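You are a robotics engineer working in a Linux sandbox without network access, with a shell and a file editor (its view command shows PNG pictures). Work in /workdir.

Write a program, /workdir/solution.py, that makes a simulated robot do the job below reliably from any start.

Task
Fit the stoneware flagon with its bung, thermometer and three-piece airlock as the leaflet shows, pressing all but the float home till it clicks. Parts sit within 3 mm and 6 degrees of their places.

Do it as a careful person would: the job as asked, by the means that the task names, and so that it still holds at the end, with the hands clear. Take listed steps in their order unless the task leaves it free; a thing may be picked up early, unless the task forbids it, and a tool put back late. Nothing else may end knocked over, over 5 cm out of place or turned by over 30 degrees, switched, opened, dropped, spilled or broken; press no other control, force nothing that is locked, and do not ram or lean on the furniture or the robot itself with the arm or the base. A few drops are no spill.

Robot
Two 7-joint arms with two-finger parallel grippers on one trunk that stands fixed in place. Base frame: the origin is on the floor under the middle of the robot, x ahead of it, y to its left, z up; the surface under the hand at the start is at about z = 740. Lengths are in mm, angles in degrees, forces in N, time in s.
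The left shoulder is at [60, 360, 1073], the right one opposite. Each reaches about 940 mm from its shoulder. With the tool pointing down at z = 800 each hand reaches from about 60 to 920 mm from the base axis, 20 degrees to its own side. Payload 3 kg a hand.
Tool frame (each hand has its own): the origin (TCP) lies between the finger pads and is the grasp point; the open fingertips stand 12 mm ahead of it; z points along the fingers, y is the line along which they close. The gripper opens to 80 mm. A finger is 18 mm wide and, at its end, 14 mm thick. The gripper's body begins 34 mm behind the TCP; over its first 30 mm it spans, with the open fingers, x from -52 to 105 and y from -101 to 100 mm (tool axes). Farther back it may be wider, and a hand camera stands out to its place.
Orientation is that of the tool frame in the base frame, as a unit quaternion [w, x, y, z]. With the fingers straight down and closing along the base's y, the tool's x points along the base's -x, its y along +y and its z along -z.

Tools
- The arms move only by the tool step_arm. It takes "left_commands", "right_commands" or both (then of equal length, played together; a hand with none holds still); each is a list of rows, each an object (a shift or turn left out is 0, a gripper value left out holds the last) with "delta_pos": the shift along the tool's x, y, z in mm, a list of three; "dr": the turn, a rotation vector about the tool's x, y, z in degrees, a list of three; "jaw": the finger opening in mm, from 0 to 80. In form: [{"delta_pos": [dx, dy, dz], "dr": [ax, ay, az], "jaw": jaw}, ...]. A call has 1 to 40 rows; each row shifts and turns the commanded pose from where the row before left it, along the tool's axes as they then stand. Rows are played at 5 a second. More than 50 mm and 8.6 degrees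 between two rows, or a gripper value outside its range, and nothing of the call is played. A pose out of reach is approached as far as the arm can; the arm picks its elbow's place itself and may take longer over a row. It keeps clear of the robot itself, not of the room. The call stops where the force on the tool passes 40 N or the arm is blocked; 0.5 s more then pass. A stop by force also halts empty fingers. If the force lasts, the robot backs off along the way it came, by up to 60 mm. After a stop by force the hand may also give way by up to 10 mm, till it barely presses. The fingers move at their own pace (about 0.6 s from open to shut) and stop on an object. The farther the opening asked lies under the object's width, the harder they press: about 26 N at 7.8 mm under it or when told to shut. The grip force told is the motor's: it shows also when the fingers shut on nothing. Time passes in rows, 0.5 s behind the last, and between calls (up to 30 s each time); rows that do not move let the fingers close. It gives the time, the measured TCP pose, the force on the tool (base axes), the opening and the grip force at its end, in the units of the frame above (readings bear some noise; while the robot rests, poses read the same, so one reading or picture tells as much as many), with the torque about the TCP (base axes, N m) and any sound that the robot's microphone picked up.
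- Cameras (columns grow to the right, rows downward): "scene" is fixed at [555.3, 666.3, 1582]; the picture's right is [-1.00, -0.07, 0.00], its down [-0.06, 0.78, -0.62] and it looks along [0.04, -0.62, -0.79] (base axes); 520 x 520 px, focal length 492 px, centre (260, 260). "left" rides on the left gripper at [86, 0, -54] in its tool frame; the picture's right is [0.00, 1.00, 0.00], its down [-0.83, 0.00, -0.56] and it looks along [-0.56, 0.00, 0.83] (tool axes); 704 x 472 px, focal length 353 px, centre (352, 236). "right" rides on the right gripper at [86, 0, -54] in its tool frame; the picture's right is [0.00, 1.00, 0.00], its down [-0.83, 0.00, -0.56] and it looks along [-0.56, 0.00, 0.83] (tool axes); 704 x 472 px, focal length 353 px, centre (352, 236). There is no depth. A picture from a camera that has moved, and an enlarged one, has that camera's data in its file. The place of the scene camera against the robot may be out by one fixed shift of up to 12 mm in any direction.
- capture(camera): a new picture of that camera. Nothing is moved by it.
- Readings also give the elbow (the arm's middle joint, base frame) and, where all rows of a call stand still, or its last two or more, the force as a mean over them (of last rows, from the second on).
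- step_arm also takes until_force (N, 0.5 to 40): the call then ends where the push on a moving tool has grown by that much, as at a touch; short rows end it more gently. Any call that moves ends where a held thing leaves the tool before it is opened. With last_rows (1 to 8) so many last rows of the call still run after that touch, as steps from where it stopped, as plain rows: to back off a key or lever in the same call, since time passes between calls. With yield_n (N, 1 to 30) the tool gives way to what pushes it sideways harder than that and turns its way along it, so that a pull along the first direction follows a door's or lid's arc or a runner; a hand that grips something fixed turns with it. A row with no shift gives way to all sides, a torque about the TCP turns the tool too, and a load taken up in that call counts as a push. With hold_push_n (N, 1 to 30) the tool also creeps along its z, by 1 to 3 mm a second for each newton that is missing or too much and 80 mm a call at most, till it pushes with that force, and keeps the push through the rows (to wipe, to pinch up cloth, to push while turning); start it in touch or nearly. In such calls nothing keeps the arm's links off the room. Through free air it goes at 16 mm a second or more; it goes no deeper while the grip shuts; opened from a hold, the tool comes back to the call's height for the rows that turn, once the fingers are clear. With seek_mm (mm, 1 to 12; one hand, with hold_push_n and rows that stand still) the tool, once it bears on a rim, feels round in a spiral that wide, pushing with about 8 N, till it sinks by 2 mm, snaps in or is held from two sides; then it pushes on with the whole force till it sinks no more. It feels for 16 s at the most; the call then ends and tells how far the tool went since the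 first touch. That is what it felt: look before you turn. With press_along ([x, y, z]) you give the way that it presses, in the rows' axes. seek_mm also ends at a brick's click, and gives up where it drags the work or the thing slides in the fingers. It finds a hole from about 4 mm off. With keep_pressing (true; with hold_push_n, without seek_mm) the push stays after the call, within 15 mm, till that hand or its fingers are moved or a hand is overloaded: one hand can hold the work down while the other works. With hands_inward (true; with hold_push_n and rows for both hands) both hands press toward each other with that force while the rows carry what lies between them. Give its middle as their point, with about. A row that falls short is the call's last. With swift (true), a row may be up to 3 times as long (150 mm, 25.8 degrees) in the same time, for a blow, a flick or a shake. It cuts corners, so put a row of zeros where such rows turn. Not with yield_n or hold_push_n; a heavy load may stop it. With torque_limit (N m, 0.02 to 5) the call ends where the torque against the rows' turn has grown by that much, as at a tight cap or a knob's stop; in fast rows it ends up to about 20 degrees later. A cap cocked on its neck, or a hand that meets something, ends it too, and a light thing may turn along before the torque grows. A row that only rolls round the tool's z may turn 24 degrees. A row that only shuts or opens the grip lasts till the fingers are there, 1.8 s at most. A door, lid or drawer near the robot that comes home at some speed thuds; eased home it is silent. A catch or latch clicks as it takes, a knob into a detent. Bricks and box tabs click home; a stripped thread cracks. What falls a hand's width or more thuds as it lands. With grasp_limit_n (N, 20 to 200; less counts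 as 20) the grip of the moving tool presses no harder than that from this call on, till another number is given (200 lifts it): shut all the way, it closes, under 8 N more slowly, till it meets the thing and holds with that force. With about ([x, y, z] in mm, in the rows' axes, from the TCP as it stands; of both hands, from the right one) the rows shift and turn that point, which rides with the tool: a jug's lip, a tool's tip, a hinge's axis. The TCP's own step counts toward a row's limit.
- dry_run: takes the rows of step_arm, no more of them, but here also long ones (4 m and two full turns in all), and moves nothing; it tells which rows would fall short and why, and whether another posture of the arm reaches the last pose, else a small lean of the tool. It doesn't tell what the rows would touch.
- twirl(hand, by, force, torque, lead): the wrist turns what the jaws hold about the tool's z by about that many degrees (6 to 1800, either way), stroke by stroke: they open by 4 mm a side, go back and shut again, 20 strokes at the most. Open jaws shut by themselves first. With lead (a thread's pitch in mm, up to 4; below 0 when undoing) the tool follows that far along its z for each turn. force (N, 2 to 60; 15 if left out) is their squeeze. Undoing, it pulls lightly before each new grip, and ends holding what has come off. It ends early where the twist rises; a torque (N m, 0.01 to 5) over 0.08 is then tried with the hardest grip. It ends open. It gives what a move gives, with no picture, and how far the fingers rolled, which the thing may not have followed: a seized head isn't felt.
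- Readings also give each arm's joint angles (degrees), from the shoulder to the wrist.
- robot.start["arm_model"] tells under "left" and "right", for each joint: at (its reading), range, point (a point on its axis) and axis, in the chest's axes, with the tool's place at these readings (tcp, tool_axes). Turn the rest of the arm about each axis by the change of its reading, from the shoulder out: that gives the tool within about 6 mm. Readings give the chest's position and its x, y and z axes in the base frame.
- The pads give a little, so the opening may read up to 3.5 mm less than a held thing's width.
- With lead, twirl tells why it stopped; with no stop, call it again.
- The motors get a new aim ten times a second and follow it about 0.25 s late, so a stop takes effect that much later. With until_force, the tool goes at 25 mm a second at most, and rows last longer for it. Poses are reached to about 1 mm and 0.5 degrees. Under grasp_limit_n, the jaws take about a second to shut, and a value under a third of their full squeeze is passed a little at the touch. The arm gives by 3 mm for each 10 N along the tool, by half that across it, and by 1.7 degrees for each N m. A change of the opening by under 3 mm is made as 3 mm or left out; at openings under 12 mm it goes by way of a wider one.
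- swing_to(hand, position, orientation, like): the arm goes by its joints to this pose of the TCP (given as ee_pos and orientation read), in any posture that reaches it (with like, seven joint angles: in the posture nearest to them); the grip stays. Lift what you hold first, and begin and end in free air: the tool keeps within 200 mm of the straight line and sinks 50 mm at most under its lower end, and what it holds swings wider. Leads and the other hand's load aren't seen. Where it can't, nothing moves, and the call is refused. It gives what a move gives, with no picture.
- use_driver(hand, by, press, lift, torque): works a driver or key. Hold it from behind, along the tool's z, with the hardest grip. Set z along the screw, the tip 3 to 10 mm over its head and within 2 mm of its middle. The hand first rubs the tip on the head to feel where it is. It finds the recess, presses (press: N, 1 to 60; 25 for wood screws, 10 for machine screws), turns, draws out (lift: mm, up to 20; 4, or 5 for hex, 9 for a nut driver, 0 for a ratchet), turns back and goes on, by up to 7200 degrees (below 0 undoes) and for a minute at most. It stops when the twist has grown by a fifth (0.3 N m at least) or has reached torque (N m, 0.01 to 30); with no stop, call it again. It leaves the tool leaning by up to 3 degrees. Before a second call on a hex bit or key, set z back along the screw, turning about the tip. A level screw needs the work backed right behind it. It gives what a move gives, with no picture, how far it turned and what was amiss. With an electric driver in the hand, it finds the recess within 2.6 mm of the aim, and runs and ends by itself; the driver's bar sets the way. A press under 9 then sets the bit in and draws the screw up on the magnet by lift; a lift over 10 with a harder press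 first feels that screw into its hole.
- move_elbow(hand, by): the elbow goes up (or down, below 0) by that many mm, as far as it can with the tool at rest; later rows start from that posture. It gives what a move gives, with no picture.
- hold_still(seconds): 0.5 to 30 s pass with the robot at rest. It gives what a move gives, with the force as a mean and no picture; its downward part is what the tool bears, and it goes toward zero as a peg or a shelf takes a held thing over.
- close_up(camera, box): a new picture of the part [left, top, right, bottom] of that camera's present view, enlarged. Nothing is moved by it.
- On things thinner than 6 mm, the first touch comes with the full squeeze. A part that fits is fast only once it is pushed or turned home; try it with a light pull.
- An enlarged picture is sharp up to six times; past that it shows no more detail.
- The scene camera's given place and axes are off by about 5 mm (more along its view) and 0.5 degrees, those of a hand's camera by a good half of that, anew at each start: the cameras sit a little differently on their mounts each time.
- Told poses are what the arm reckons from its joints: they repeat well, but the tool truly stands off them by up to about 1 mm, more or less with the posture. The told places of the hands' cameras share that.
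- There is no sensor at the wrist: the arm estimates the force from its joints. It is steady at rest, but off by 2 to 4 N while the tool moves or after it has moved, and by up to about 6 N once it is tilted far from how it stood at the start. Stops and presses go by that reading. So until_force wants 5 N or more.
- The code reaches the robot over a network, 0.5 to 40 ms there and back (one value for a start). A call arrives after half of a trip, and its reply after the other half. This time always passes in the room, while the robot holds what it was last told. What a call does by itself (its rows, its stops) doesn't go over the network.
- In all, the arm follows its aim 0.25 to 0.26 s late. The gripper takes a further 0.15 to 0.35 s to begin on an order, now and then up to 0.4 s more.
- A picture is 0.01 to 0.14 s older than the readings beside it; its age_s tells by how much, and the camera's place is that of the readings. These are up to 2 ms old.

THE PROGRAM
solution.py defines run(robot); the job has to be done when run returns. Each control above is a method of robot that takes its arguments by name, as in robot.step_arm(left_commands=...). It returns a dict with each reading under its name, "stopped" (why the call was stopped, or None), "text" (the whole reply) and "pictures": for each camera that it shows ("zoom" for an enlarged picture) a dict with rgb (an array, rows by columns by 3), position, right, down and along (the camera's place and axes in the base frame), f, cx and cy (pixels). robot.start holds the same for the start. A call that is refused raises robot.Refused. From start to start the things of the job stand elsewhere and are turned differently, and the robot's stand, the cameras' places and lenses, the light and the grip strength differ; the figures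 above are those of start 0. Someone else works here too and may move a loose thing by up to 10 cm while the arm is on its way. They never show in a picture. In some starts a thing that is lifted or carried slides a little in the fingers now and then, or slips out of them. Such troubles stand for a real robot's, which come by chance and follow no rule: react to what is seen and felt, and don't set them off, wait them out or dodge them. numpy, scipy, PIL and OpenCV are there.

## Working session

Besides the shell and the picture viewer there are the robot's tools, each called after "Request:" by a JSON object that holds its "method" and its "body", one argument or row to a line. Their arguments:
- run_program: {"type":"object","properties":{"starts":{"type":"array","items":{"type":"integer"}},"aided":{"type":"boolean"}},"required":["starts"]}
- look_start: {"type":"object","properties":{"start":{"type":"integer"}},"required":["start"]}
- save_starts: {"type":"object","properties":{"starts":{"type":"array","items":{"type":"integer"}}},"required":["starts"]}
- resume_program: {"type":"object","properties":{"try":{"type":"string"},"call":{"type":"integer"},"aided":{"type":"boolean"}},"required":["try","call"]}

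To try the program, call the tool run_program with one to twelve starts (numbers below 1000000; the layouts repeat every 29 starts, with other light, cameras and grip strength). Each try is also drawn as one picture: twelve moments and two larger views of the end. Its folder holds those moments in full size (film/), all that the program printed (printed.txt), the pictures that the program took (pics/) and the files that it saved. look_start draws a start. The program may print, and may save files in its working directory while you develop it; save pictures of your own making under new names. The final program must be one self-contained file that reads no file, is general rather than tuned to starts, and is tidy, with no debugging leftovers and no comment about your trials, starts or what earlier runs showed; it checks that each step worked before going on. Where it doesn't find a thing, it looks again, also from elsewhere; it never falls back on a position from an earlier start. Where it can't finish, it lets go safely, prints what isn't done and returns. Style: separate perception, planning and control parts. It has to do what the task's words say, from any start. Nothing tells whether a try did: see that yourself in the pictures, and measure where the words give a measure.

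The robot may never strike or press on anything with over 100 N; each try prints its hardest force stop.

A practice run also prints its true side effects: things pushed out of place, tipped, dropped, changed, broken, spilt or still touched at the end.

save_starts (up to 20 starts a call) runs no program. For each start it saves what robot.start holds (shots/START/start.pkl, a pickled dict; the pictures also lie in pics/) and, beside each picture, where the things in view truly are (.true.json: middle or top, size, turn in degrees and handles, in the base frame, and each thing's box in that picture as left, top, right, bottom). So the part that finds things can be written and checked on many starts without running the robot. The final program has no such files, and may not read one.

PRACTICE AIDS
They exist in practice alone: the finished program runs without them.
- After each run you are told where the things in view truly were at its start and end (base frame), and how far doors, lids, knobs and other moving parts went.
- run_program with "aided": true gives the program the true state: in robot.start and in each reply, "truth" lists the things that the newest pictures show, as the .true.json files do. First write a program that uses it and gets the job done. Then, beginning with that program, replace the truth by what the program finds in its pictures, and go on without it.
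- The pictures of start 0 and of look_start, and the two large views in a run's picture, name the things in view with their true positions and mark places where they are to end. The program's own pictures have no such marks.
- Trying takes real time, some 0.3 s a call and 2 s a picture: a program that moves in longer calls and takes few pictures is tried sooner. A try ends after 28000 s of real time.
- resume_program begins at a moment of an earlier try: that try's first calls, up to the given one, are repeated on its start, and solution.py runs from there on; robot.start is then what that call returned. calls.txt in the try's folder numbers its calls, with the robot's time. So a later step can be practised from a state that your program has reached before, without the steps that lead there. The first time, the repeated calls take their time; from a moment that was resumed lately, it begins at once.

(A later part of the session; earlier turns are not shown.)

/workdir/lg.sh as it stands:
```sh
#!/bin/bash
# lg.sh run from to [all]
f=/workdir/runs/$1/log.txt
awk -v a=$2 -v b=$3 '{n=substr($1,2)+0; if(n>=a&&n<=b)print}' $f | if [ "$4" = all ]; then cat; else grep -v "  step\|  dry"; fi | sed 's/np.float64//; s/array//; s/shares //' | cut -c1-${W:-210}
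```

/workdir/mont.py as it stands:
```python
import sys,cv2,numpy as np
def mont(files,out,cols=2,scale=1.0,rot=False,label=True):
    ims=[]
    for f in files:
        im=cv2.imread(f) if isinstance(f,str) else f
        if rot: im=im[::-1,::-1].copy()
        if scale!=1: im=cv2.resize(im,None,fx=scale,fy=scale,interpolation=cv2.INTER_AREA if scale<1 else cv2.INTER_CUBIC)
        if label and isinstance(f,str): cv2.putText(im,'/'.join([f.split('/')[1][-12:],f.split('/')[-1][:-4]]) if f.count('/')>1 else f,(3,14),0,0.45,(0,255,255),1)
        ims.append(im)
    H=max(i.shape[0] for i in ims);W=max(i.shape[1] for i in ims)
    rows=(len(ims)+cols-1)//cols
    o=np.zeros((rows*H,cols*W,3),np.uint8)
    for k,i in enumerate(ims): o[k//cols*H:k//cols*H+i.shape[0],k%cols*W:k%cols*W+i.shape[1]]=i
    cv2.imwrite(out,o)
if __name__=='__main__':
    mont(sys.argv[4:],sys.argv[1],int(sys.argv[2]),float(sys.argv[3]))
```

Request:
{"method": "run_program", "body": {
  "starts": [8,9,10,11,12,13,14,15],
  "aided": true
}}

```text
start 8: the program ran to its end; ended at 329 s after 267 calls; force stops 0; side effects: none; picture: runs/024_start8/film.png
truly, at the start (base frame, mm): stoneware flagon middle [730.0, 56.0, 799.0], turned -180.0 degrees; airlock float middle [621.0, 139.0, 759.0], turned -120.0 degrees; two-hole bung middle [709.0, 225.0, 755.0], turned -86.0 degrees; thermometer middle [769.0, -204.0, 800.0], turned -62.0 degrees; airlock cup middle [678.0, -130.0, 756.0], turned -166.0 degrees; airlock cap middle [564.0, 211.0, 747.0], turned 164.0 degrees; oak block middle [751.0, -171.0, 758.0], turned -62.0 degrees
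truly, at the end (base frame, mm): stoneware flagon middle [730.0, 56.0, 799.0], turned -180.0 degrees; airlock float middle [726.0, 44.0, 900.0], turned -77.0 degrees; two-hole bung middle [730.0, 56.0, 857.0], turned 74.0 degrees; thermometer middle [735.0, 72.0, 863.0], turned -64.0 degrees; airlock cup middle [727.0, 45.0, 883.0], turned -107.0 degrees; airlock cap middle [727.0, 45.0, 919.0], turned 163.0 degrees
All parts are fitted.

start 9: the program ran to its end; ended at 342 s after 289 calls; force stops 0; side effects: none; picture: runs/024_start9/film.png
truly, at the start (base frame, mm): stoneware flagon middle [721.0, -22.0, 799.0], turned 147.0 degrees; airlock float middle [543.0, 292.0, 759.0], turned -31.0 degrees; two-hole bung middle [686.0, 190.0, 755.0], turned -79.0 degrees; thermometer middle [773.0, -245.0, 800.0], turned -97.0 degrees; airlock cup middle [543.0, 32.0, 756.0], turned 162.0 degrees; airlock cap middle [760.0, 169.0, 747.0], turned 98.0 degrees; oak block middle [777.0, -208.0, 758.0], turned -97.0 degrees; leaflet middle [909.0, 315.0, 873.0], turned -90.0 degrees
truly, at the end (base frame, mm): stoneware flagon middle [721.0, -22.0, 799.0], turned 147.0 degrees; airlock float middle [719.0, -10.0, 900.0], turned 44.0 degrees; two-hole bung middle [721.0, -22.0, 857.0], turned -80.0 degrees; thermometer middle [724.0, -38.0, 863.0], turned -94.0 degrees; airlock cup middle [719.0, -10.0, 883.0], turned 118.0 degrees; airlock cap middle [719.0, -10.0, 919.0], turned 68.0 degrees
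float: the float has swung in the fingers
All parts are fitted.

start 10: the program ran to its end; ended at 234 s after 192 calls; force stops 0; side effects: none; picture: runs/024_start10/film.png
truly, at the start (base frame, mm): stoneware flagon middle [695.0, -138.0, 799.0], turned 92.0 degrees; airlock float middle [804.0, -133.0, 759.0], turned -80.0 degrees; two-hole bung middle [655.0, -10.0, 755.0], turned 16.0 degrees; thermometer middle [863.0, -282.0, 800.0], turned -61.0 degrees; airlock cup middle [705.0, -407.0, 756.0], turned 84.0 degrees; airlock cap middle [667.0, 249.0, 747.0], turned 114.0 degrees; leaflet middle [979.0, 241.0, 873.0], turned -80.0 degrees
truly, at the end (base frame, mm): stoneware flagon middle [695.0, -138.0, 799.0], turned 92.0 degrees; airlock float middle [804.0, -133.0, 759.0], turned -80.0 degrees; two-hole bung middle [695.0, -138.0, 857.0], turned 106.0 degrees; thermometer middle [690.0, -121.0, 863.0], turned -72.0 degrees; airlock cup middle [698.0, -149.0, 883.0], turned -61.0 degrees; airlock cap middle [667.0, 249.0, 747.0], turned 114.0 degrees
float: the float is out of reach
float: the float is out of reach
float: the float is out of reach
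float: the float is out of reach
float: the float is out of reach
float: the float is out of reach
float: the float is out of reach
float: the float is out of reach
Not fitted: float, cap

start 11: the program ran to its end; ended at 333 s after 270 calls; force stops 0; side effects: none; picture: runs/024_start11/film.png
truly, at the start (base frame, mm): stoneware flagon middle [724.0, -43.0, 799.0], turned -142.0 degrees; airlock float middle [742.0, 94.0, 759.0], turned 57.0 degrees; two-hole bung middle [633.0, 164.0, 755.0], turned 6.0 degrees; thermometer middle [750.0, -267.0, 800.0], turned -98.0 degrees; airlock cup middle [512.0, -116.0, 756.0], turned 102.0 degrees; airlock cap middle [563.0, 66.0, 747.0], turned 82.0 degrees; oak block middle [755.0, -231.0, 758.0], turned -98.0 degrees; leaflet middle [959.0, 254.0, 873.0], turned -90.0 degrees
truly, at the end (base frame, mm): stoneware flagon middle [723.0, -44.0, 799.0], turned -143.0 degrees; airlock float middle [719.0, -33.0, 900.0], turned 57.0 degrees; two-hole bung middle [723.0, -44.0, 857.0], turned -71.0 degrees; thermometer middle [729.0, -60.0, 863.0], turned -94.0 degrees; airlock cup middle [719.0, -33.0, 883.0], turned 122.0 degrees; airlock cap middle [719.0, -33.0, 919.0], turned 97.0 degrees
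All parts are fitted.

start 12: the program ran to its end; ended at 394 s after 296 calls; force stops 0; side effects: none; picture: runs/024_start12/film.png
truly, at the start (base frame, mm): stoneware flagon middle [681.0, 75.0, 799.0], turned 100.0 degrees; airlock float middle [558.0, 148.0, 759.0], turned 31.0 degrees; two-hole bung middle [708.0, 282.0, 755.0], turned 69.0 degrees; thermometer middle [709.0, -239.0, 800.0], turned -54.0 degrees; airlock cup middle [820.0, -219.0, 756.0], turned -72.0 degrees; airlock cap middle [469.0, 91.0, 747.0], turned -161.0 degrees; oak block middle [686.0, -209.0, 758.0], turned -54.0 degrees; leaflet middle [913.0, 245.0, 873.0], turned -89.0 degrees
truly, at the end (base frame, mm): stoneware flagon middle [680.0, 75.0, 799.0], turned 101.0 degrees; airlock float middle [682.0, 62.0, 900.0], turned 29.0 degrees; two-hole bung middle [680.0, 75.0, 857.0], turned 93.0 degrees; thermometer middle [679.0, 92.0, 863.0], turned -44.0 degrees; airlock cup middle [681.0, 63.0, 883.0], turned -69.0 degrees; airlock cap middle [469.0, 91.0, 747.0], turned -161.0 degrees
bung: the bung is not between the fingers
thermometer: the thermometer slipped out of the fingers
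thermometer: the thermometer slipped out of the fingers
float: the float has moved
float: the float is out of reach
float: the float is out of reach
float: the float is out of reach
float: the float is out of reach
float: the float is out of reach
float: the float is out of reach
Not fitted: float, cap

start 13: the program ran to its end; ended at 331 s after 256 calls; force stops 0; side effects: none; picture: runs/024_start13/film.png
truly, at the start (base frame, mm): stoneware flagon middle [685.0, 62.0, 799.0], turned 58.0 degrees; airlock float middle [619.0, -79.0, 759.0], turned -99.0 degrees; two-hole bung middle [442.0, 68.0, 755.0], turned -71.0 degrees; thermometer middle [724.0, -287.0, 800.0], turned -80.0 degrees; airlock cup middle [553.0, -288.0, 756.0], turned 130.0 degrees; airlock cap middle [528.0, 229.0, 747.0], turned 84.0 degrees; oak block middle [717.0, -251.0, 758.0], turned -80.0 degrees
truly, at the end (base frame, mm): stoneware flagon middle [686.0, 63.0, 799.0], turned 58.0 degrees; airlock float middle [686.0, 50.0, 900.0], turned -114.0 degrees; two-hole bung middle [686.0, 63.0, 857.0], turned 91.0 degrees; thermometer middle [685.0, 80.0, 863.0], turned -83.0 degrees; airlock cup middle [686.0, 51.0, 883.0], turned -76.0 degrees; airlock cap middle [528.0, 229.0, 747.0], turned 84.0 degrees
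bung: the left hand did not arrive (stopped in row 5 (left hand): the force on the tool changed by as much as was asked; the commanded pose now lies on the row's line, as far along as the tool got)
bung: the bung has moved
float: the right hand did not arrive (None)
float: the float is out of reach
float: the float is out of reach
float: the float is out of reach
float: the float is out of reach
float: the float is out of reach
float: the float is out of reach
float: the float is out of reach
Not fitted: float, cap

start 14: the program ran to its end; ended at 321 s after 266 calls; force stops 0; side effects: none; picture: runs/024_start14/film.png
truly, at the start (base frame, mm): stoneware flagon middle [730.0, 64.0, 799.0], turned -128.0 degrees; airlock float middle [707.0, 236.0, 759.0], turned -171.0 degrees; two-hole bung middle [575.0, 161.0, 755.0], turned -171.0 degrees; thermometer middle [753.0, -292.0, 800.0], turned -104.0 degrees; airlock cup middle [550.0, -207.0, 756.0], turned -8.0 degrees; airlock cap middle [783.0, 341.0, 747.0], turned 32.0 degrees; oak block middle [762.0, -256.0, 758.0], turned -104.0 degrees
truly, at the end (base frame, mm): stoneware flagon middle [729.0, 63.0, 799.0], turned -128.0 degrees; airlock float middle [728.0, 49.0, 900.0], turned -171.0 degrees; two-hole bung middle [729.0, 63.0, 857.0], turned 84.0 degrees; thermometer middle [731.0, 80.0, 863.0], turned -108.0 degrees; airlock cup middle [728.0, 51.0, 883.0], turned -89.0 degrees; airlock cap middle [728.0, 51.0, 919.0], turned -13.0 degrees
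All parts are fitted.

start 15: the program ran to its end; ended at 762 s after 558 calls; force stops 0; side effects: none; picture: runs/024_start15/film.png
truly, at the start (base frame, mm): stoneware flagon middle [739.0, 117.0, 799.0], turned -10.0 degrees; airlock float middle [570.0, 275.0, 759.0], turned -30.0 degrees; two-hole bung middle [487.0, 89.0, 755.0], turned -112.0 degrees; thermometer middle [722.0, -130.0, 800.0], turned -95.0 degrees; airlock cup middle [625.0, -145.0, 756.0], turned -145.0 degrees; airlock cap middle [516.0, 421.0, 747.0], turned 99.0 degrees; leaflet middle [835.0, 442.0, 873.0], turned -98.0 degrees; oak block middle [724.0, -93.0, 758.0], turned -95.0 degrees
truly, at the end (base frame, mm): stoneware flagon middle [739.0, 117.0, 799.0], turned -10.0 degrees; airlock float middle [570.0, 275.0, 759.0], turned -30.0 degrees; two-hole bung middle [739.0, 117.0, 857.0], turned 30.0 degrees; thermometer middle [753.0, 126.0, 863.0], turned -94.0 degrees; airlock cup middle [696.0, -180.0, 770.0], turned -71.0 degrees; airlock cap middle [516.0, 421.0, 747.0], turned 99.0 degrees
bung: the bung is not between the fingers
cup: the cup slipped out of the fingers
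cup: the cup is not between the fingers
cup: the cup slipped out of the fingers
cup: the cup slipped out of the fingers
cup: not found: cup
cup: not found: cup
cup: not found: cup
cup: not found: cup
Not fitted: cup, float, cap
```

```bash
cd /workdir && python3 sm.py '024_*'
```

```text
024_start8 ERR-search-flagon@13=4 ERR-search-bung@15=5 ERR-search-thermometer@17=8 ERR-search-cup@18=5 ERR-search-float@19=4 
  bung@29 fit:l y-120 t0 θ0 place:l y45 t0 θ0 +snap h4 seat1.0 
  therm@78 fit:r y60 t-28 θ-28 no-thermometer@85 place:r y60 t-27 θ-27 ERR-measure_hold-thermometer@110=3 +snap h4 seat0.77 
  cup@127 fit:r y104 t30 θ-60 place:r y75 t-60 θ-60 +snap h4 seat0.71 
  float@179 fit:r y0 t-15 θ-15 place:r y45 t-16 θ-16 s20 h4 seat0.94 
  cap@218 fit:r y60 t-15 θ-15 place:r y60 t-14 θ-14 +snap h4 seat0.98 «All parts are fitted.»
024_start9 
  bung@29 fit:l y-75 t-15 θ-15 place:l y-75 t-15 θ-15 +snap h4 seat0.91 
  therm@74 fit:r y30 t0 θ1 place:r y30 t1 θ1 +snap h4 seat0.79 
  cup@124 fit:l y-108 t45 θ-45 place:l y-75 t-45 θ-45 +snap h4 seat0.66 
  float@176 fit:l y-105 t-15 θ-15 place:l y-75 t-15 θ-15 s20 SLID@207(-6,8,-27°) hold0.49@207 ERR-measure_hold-float@207=23 «the float has swung in the fingers» 
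  float@207 place:l y30 t-42 θ-42 s12 place:l y-30 t-17 θ-17 s20 SLID@230(-12,-5,-0°) ERR-measure_hold-float@230=27 h4 seat0.83 
  cap@237 fit:l y-45 t-15 θ-15 place:l y-75 t-15 θ-15 +snap h4 seat0.97 «All parts are fitted.»
024_start10 ERR-search-thermometer@17=7 ERR-search-float@21=17 
  bung@33 fit:r y-30 t-15 θ-15 place:r y60 t-15 θ-15 GONE-float@53 +snap h4 seat0.98 
  therm@83 fit:r y0 t-15 θ-15 no-thermometer@92 place:r y-15 t-17 θ-17 +snap h4 seat0.84 
  cup@136 fit:r y-6 t0 θ90 place:r y-75 t90 θ90 +snap h4 seat0.66 
  float@188 pick_to_fit:NONE pick_to_move:NONE sweep:NONE «the float is out of reach» 
  float@192 pick_to_fit:NONE pick_to_move:NONE sweep:NONE «the float is out of reach» 
  float@192 pick_to_fit:NONE pick_to_move:NONE sweep:NONE «the float is out of reach» 
  float@192 pick_to_fit:NONE pick_to_move:NONE sweep:NONE «the float is out of reach» 
  float@192 pick_to_fit:NONE pick_to_move:NONE sweep:NONE «the float is out of reach» 
  float@192 pick_to_fit:NONE pick_to_move:NONE sweep:NONE «the float is out of reach» 
  float@192 pick_to_fit:NONE pick_to_move:NONE sweep:NONE «the float is out of reach» 
  float@192 pick_to_fit:NONE pick_to_move:NONE sweep:NONE «the float is out of reach» «float, cap»
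024_start11 
  bung@30 fit:r y60 t-15 θ-15 place:r y-15 t-15 θ-15 +snap h4 seat0.95 
  therm@80 fit:r y30 t0 θ1 place:r y30 t0 θ0 +snap h4 seat0.78 
  cup@128 fit:l y-168 t45 θ-44 place:l y-75 t-45 θ-45 +snap h4 seat0.71 
  float@180 fit:l y-60 t-15 θ-15 place:l y-60 t-16 θ-16 s20 SLID@211(16,-8,-1°) ERR-measure_hold-float@211=29 h4 seat0.84 ERR-find_at_seat-float@218=13 
  cap@218 fit:r y90 t0 θ0 place:r y105 t0 θ0 +snap h4 seat0.94 «All parts are fitted.»
024_start12 
  bung@33 fit:l y-45 t0 θ0 no-bung@44 «the bung is not between the fingers» 
  bung@44 fit:l y-45 t0 θ0 place:l y-15 t-0 θ0 +snap h4 seat0.98 
  therm@98 fit:r y60 t-15 θ-14 «the thermometer slipped out of the fingers» 
  therm@112 ERR-search-thermometer@118=5 fit:r y105 t-15 θ-21 «the thermometer slipped out of the fingers» 
  therm@134 fit:r y-45 t-28 θ-23 place:r y-15 t-26 θ-26 SLID@172(-3,0,-9°) hold0.57@172 +snap h4 seat0.64 
  cup@189 fit:r y198 t0 θ90 place:r y-90 t90 θ90 +snap h4 seat0.75 
  float@243 fit:l y-75 t0 θ0 place:l y-75 t1 θ1 s20 h4 seat0.91 ERR-find_at_seat-float@284=3 
  float@284 fit:r y90 t-15 θ-24 no-float@292 ERR-search-float@293=389 ERR-confirm-float@294=390 «the float has moved» 
  float@294 pick_to_fit:NONE pick_to_move:NONE sweep:NONE «the float is out of reach» 
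  float@296 pick_to_fit:NONE pick_to_move:NONE sweep:NONE «the float is out of reach» 
  float@296 pick_to_fit:NONE pick_to_move:NONE sweep:NONE «the float is out of reach» 
  float@296 pick_to_fit:NONE pick_to_move:NONE sweep:NONE «the float is out of reach» 
  float@296 pick_to_fit:NONE pick_to_move:NONE sweep:NONE «the float is out of reach» 
  float@296 pick_to_fit:NONE pick_to_move:NONE sweep:NONE «the float is out of reach» «float, cap»
024_start13 
  bung@32 fit:l y-150 t-15 θ-15 «the left hand did not arrive (stopped in row 5 (left hand): the force on the tool changed by as much as was asked; the commanded pose now lies on the row's line, as far along as the tool got)» 
  bung@41 fit:l y-105 t15 θ15 GONE-bung@48 «the bung has moved» 
  bung@50 fit:l y-150 t-15 θ-15 place:l y15 t-15 θ-15 +snap h4 seat0.95 
  therm@99 fit:r y60 t-15 θ-14 place:r y60 t-14 θ-14 ERR-measure_hold-thermometer@129=2 +snap h4 seat0.75 
  cup@148 fit:r y40 t-15 θ75 place:r y-90 t75 θ75 +snap h4 seat0.7 
  float@202 fit:r y90 t-15 θ-15 place:r y75 t-15 θ-15 s20 «the right hand did not arrive (None)» 
  float@242 ERR-search-float@254=204 pick_to_fit:NONE pick_to_move:NONE sweep:NONE «the float is out of reach» 
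  float@256 pick_to_fit:NONE pick_to_move:NONE sweep:NONE «the float is out of reach» 
  float@256 pick_to_fit:NONE pick_to_move:NONE sweep:NONE «the float is out of reach» 
  float@256 pick_to_fit:NONE pick_to_move:NONE sweep:NONE «the float is out of reach» 
  float@256 pick_to_fit:NONE pick_to_move:NONE sweep:NONE «the float is out of reach» 
  float@256 pick_to_fit:NONE pick_to_move:NONE sweep:NONE «the float is out of reach» 
  float@256 pick_to_fit:NONE pick_to_move:NONE sweep:NONE «the float is out of reach» «float, cap»
024_start14 
  bung@30 fit:l y15 t0 θ0 place:l y-90 t-0 θ0 +snap h4 seat0.96 
  therm@79 fit:r y60 t-28 θ-26 place:r y60 t-27 θ-27 hold0.51@110 ERR-measure_hold-thermometer@110=3 +snap h4 seat0.66 
  cup@127 fit:r y82 t45 θ-45 place:r y75 t-45 θ-45 +snap h4 seat0.68 
  float@179 fit:l y-75 t-15 θ-15 place:l y-75 t-15 θ-15 s20 h4 seat0.96 
  cap@217 fit:l y-45 t0 θ0 place:l y-90 t0 θ0 +snap h4 seat0.96 «All parts are fitted.»
024_start15 
  bung@31 fit:l y-135 t-15 θ-15 no-bung@41 «the bung is not between the fingers» 
  bung@41 fit:l y-75 t15 θ15 place:l y75 t15 θ15 +snap h4 seat0.98 
  therm@92 fit:l y-60 t-28 θ-30 place:l y-60 t-32 θ-32 hold0.51@122 +snap h4 seat0.8 
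  cup@141 fit:r y-55 t30 θ-61 place:r y0 t-60 θ-60 «the cup slipped out of the fingers» 
  cup@158 fit:r y126 t-15 θ76 no-cup@176 «the cup is not between the fingers» 
  cup@176 fit:r y-54 t30 θ-61 place:r y0 t-60 θ-60 +thud «the cup slipped out of the fingers» 
  cup@200 fit:r y100 t30 θ-60 place:r y75 t-60 θ-60 +thud «the cup slipped out of the fingers» 
  cup@223 «not found: cup» 
  cup@304 «not found: cup» 
  cup@387 «not found: cup» 
  cup@473 «not found: cup» «cup, float, cap»
```

```bash
cd /workdir && cat > st.sh <<'EOF'
#!/bin/bash
W=400 ./lg.sh $1 $2 $3 all | sed 's/ el \[[^]]*\]//; s/True \[[^]]*\]/ok/; s/  */ /g; s/the force on the tool changed by.*/FORCE/' | grep -v " dry\|SUNK" | cut -c1-${C:-170}
EOF
chmod +x st.sh; ./st.sh 024_start15 150 158; ./st.sh 024_start15 172 176;  ./st.sh 024_start15 194 200; ./st.sh 024_start15 216 232; echo; ./st.sh 024_start13 238 242; ./st.sh 024_start13 37 41
```

```text
[150 t186] step r 3 [ 638.9 -163.9 875.1] F [1.5 0.5 0.5] w 51.9 J [ 15 32 -4 103 33 63 46] 
[151 t192] step r 5 [ 638. -161.9 763.3] F [0.6 2.4 2.7] w 51.9 J [ 14 45 -2 100 36 54 41] 
[152 t192] confirm cup ok n 237 [ 625.7 -144.4 755.8] ERR [ 0.7 0.6 -0.2] tilt 90.2/90 
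[153 t193] step r 1 [ 638.7 -161.8 762.8] F [-3.2 0.6 11.9] w 51.9 J [ 14 45 -2 100 37 54 40] ["stopped in row 1 (right hand): FORCE
[154 t194] step r 3 [ 638. -161.7 762.8] F [1. 1.7 1.6] w 31.2 J [ 14 45 -2 100 36 54 42] 
[155 t196] step r 3 [ 637.4 -161.6 793.3] F [ 1.6 1.5 -0.9] w 31.2 J [ 15 41 -2 101 36 56 43] 
[156 t196] measure_hold cup ok n 196 [ 625.4 -144.7 786. ] ERR [0.4 0.3 0. ] tilt 90.5/90 pad [-4.8 0.2 58.1] tip [48.1 0.1 35.9] tilt -60.4 roll -0.3
[157 t196] PLAN place_held ('right',) ((3.1), 'right', ([721.4, 110.5, 903.6, 0. , -60.4]), 'theta', -60, 'short', 0) 0.6s
[158 t198] step r 10 [ 636.8 -162.4 911.4] F [ 1.1 0.2 -0.2] w 0.0 J [ 15 28 -3 103 32 65 48] ['stopped in row 7 (right hand): the held thing left the tool; the commanded
[158 t198] PRINT cup: the cup slipped out of the fingers
[158 t198] ATTEMPT cup
[173 t224] confirm cup ok n 337 [ 619.4 -143.8 755.9] ERR [-0.6 0.2 -0.1] tilt 89.9/90 
[174 t225] step r 2 [ 630.7 -159.9 887.1] F [ 0.3 -0.1 0.4] w 51.7 J [ 19 26 -3 110 20 50 -123] 
[175 t231] step r 6 [ 630.8 -160.1 760.9] F [-0.1 0.7 2.3] w 51.7 J [ 17 40 0 108 22 39 -127] 
[176 t231] confirm cup False [0.4] n 350 [ 619.6 -143.4 755.7] ERR [-0.4 0.6 -0.3] tilt 90.1/90 
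[176 t231] forget cup
[176 t231] PRINT cup: the cup is not between the fingers
[176 t231] ATTEMPT cup
[194 t264] confirm cup ok n 233 [ 620.2 -144.1 755.6] ERR [ 0.2 -0.1 -0.4] tilt 90.0/90 
[195 t265] step r 1 [ 632.5 -162.4 758.9] F [1.8 1.9 0.7] w 51.7 J [ 2 45 12 102 25 50 47] 
[196 t267] step r 3 [ 632.1 -161.8 758.8] F [2.5 1.8 0.9] w 31.5 J [ 2 45 12 102 25 49 47] 
[197 t268] step r 3 [ 632.4 -161.9 788.8] F [ 1.4 1. -1.1] w 31.5 J [ 2 42 12 103 25 52 48] 
[198 t268] measure_hold cup ok n 200 [ 620.1 -144.6 785.9] ERR [ 0.1 0.4 -0.1] tilt 90.1/90 pad [-0.4 -0. 58.5] tip [50.6 0.5 32.5] tilt -60.1 roll -0.5
[199 t268] PLAN place_held ('right',) ((4.1), 'right', ([725.9, 110.1, 904. , 0. , -60.1]), 'theta', -60, 'short', 0) 0.7s
[200 t271] step r 10 [ 631.9 -162.3 981. ] F [-0.4 0.7 -0.1] w 0.0 J [ 0 22 12 102 24 70 56] ['heard: thud', 'stopped in row 10 (right hand): the held thing left the tool
[200 t271] PRINT cup: the cup slipped out of the fingers
[200 t271] ATTEMPT cup
[216 t301] step r 5 [ 714.7 -263.8 761.5] F [1.6 0. 2.9] w 51.9 J [ 13 49 1 94 -42 49 -54] 
[217 t301] confirm cup ok n 233 [ 718.8 -285.5 756.2] ERR [-0.2 -0.5 0.2] tilt 90.2/90 
[218 t302] step r 1 [ 714.8 -263.3 759.5] F [1.1 0.4 2.8] w 51.9 J [ 13 49 1 93 -42 49 -54] 
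[219 t304] step r 3 [ 714.8 -263.3 759.4] F [1.3 0.2 2.8] w 31.5 J [ 13 49 1 93 -42 49 -54] 
[220 t305] step r 3 [ 714.7 -263.3 788.8] F [1.1 1.1 0.7] w 31.5 J [ 13 45 2 95 -42 51 -55] 
[221 t305] measure_hold cup ok n 198 [ 718.4 -285.3 785.7] ERR [ 0.4 -0.3 -0.3] tilt 90.1/90 pad [-0.5 0. 59.6] tip [51.5 -0.2 33. ] tilt -60.3 roll 0.2
[222 t305] PLAN place_held ('right',) ((4.8), 'right', ([727.8, 107.7, 905.1, 75. , -60.3]), 'theta', -60, 'short', 0) 0.5s
[223 t308] step r 11 [ 714.9 -263.2 919.8] F [0.5 0.7 1.2] w 0.0 J [ 12 32 4 97 -38 60 -62] ['heard: thud', 'stopped in row 8 (right hand): the held thing left the tool; 
[223 t308] PRINT cup: the cup slipped out of the fingers
[223 t308] ATTEMPT cup
[224 t309] step r 2 [ 715. -263.3 948.6] F [0.7 0.3 1.6] w 0.0 J [ 12 29 4 97 -37 62 -64] 
[225 t314] step r 21 [ 380.2 -469.4 1101.9] F [0.5 1.4 1.3] w 0.0 J [-11 -40 -7 150 -5 70 -14] 
[227 t316] step l 10 [ 429.9 219.9 1099.5] F [ 0.6 -0.1 -0.5] w 79.4 J [ 8 -29 11 142 6 66 16] 
[231 t316] search cup False [0.08, 0.33, 0.06] n 185 [ 712.8 -180.7 756.1] ERR [ 16.8 -0.7 -13.9] tilt 96.2/114 
[232 t321] step l 10 [ 380.5 470.1 1100.1] F [-1. -1.3 1. ] w 79.4 J [ -6 -40 -12 150 -8 70 -12] 

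[238 t305] step r 10 [685.3 49.5 938.3] F [1.1 1.3 0.1] w 19.9 J [162 -76 -99 82 -70 69 -14] 
[239 t305] measure_hold float ok n 50 [686.1 52. 919.7] ERR [ 0.1 2. -1.3] tilt 0.6/0 pad [-0.2 -2. 34.7] tip [ 7.3 -0.4 37. ] tilt -15.4 roll 0.4
[240 t307] step r 3 [685.4 49.5 938.4] F [1.1 1.2 0.2] w 30.9 J [162 -76 -99 82 -70 69 -14] 
[241 t309] step r 5 [685.1 49.4 977.9] F [-0.3 1.1 -2.5] w 30.9 J [162 -73 -97 81 -68 72 -14] 
[242 t310] step r 5 [ 685.1 49.1 1063.4] F [-0.9 -0.1 -1.4] w 30.9 J [164 -68 -93 75 -64 79 -16] 
[242 t310] PRINT float: the right hand did not arrive (None)
[242 t310] ATTEMPT float
[37 t42] step l 3 [472.1 86.8 887. ] F [-0.7 1.5 -1.6] w 76.8 J [ 61 14 -31 132 27 47 -140] 
[39 t42] confirm bung ok n 300 [441.4 68.6 755. ] ERR [-0.6 0.6 -0. ] tilt 0.0/0 
[40 t43] step l 3 [442.3 68.7 886.5] F [-0.2 1. -0.2] w 76.8 J [ 63 11 -29 135 28 45 -137] 
[41 t49] step l 5 [443.4 69. 782.2] F [-1.1 -1.8 8.2] w 77.0 J [ 59 27 -22 132 42 37 -148] ["stopped in row 5 (left hand): FORCE
[41 t49] PRINT bung: the left hand did not arrive (stopped in row 5 (left hand): FORCE
[41 t49] ATTEMPT bung
```

```bash
cd /workdir && ls runs/024_start15/o02[3-9]*cup* | head -4; ls runs/024_start15/pics | sed -n '100,104p'; python3 mont.py v/m.png 3 0.62 $(ls runs/024_start15/o02[2-9]*cup* | head -3) runs/024_start15/film/11*.png runs/024_start12/o0284_float.jpg runs/024_start12/o0293_float.jpg runs/024_start13/o0254_float.jpg runs/024_start11/o0211_float.jpg runs/024_start11/o0218_float.jpg
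```

```text
runs/024_start15/o0231_cup.jpg
runs/024_start15/o0238_cup.jpg
runs/024_start15/o0245_cup.jpg
runs/024_start15/o0251_cup.jpg
164_zoom.png
172_right.json
172_right.png
173_zoom.json
173_zoom.png
```

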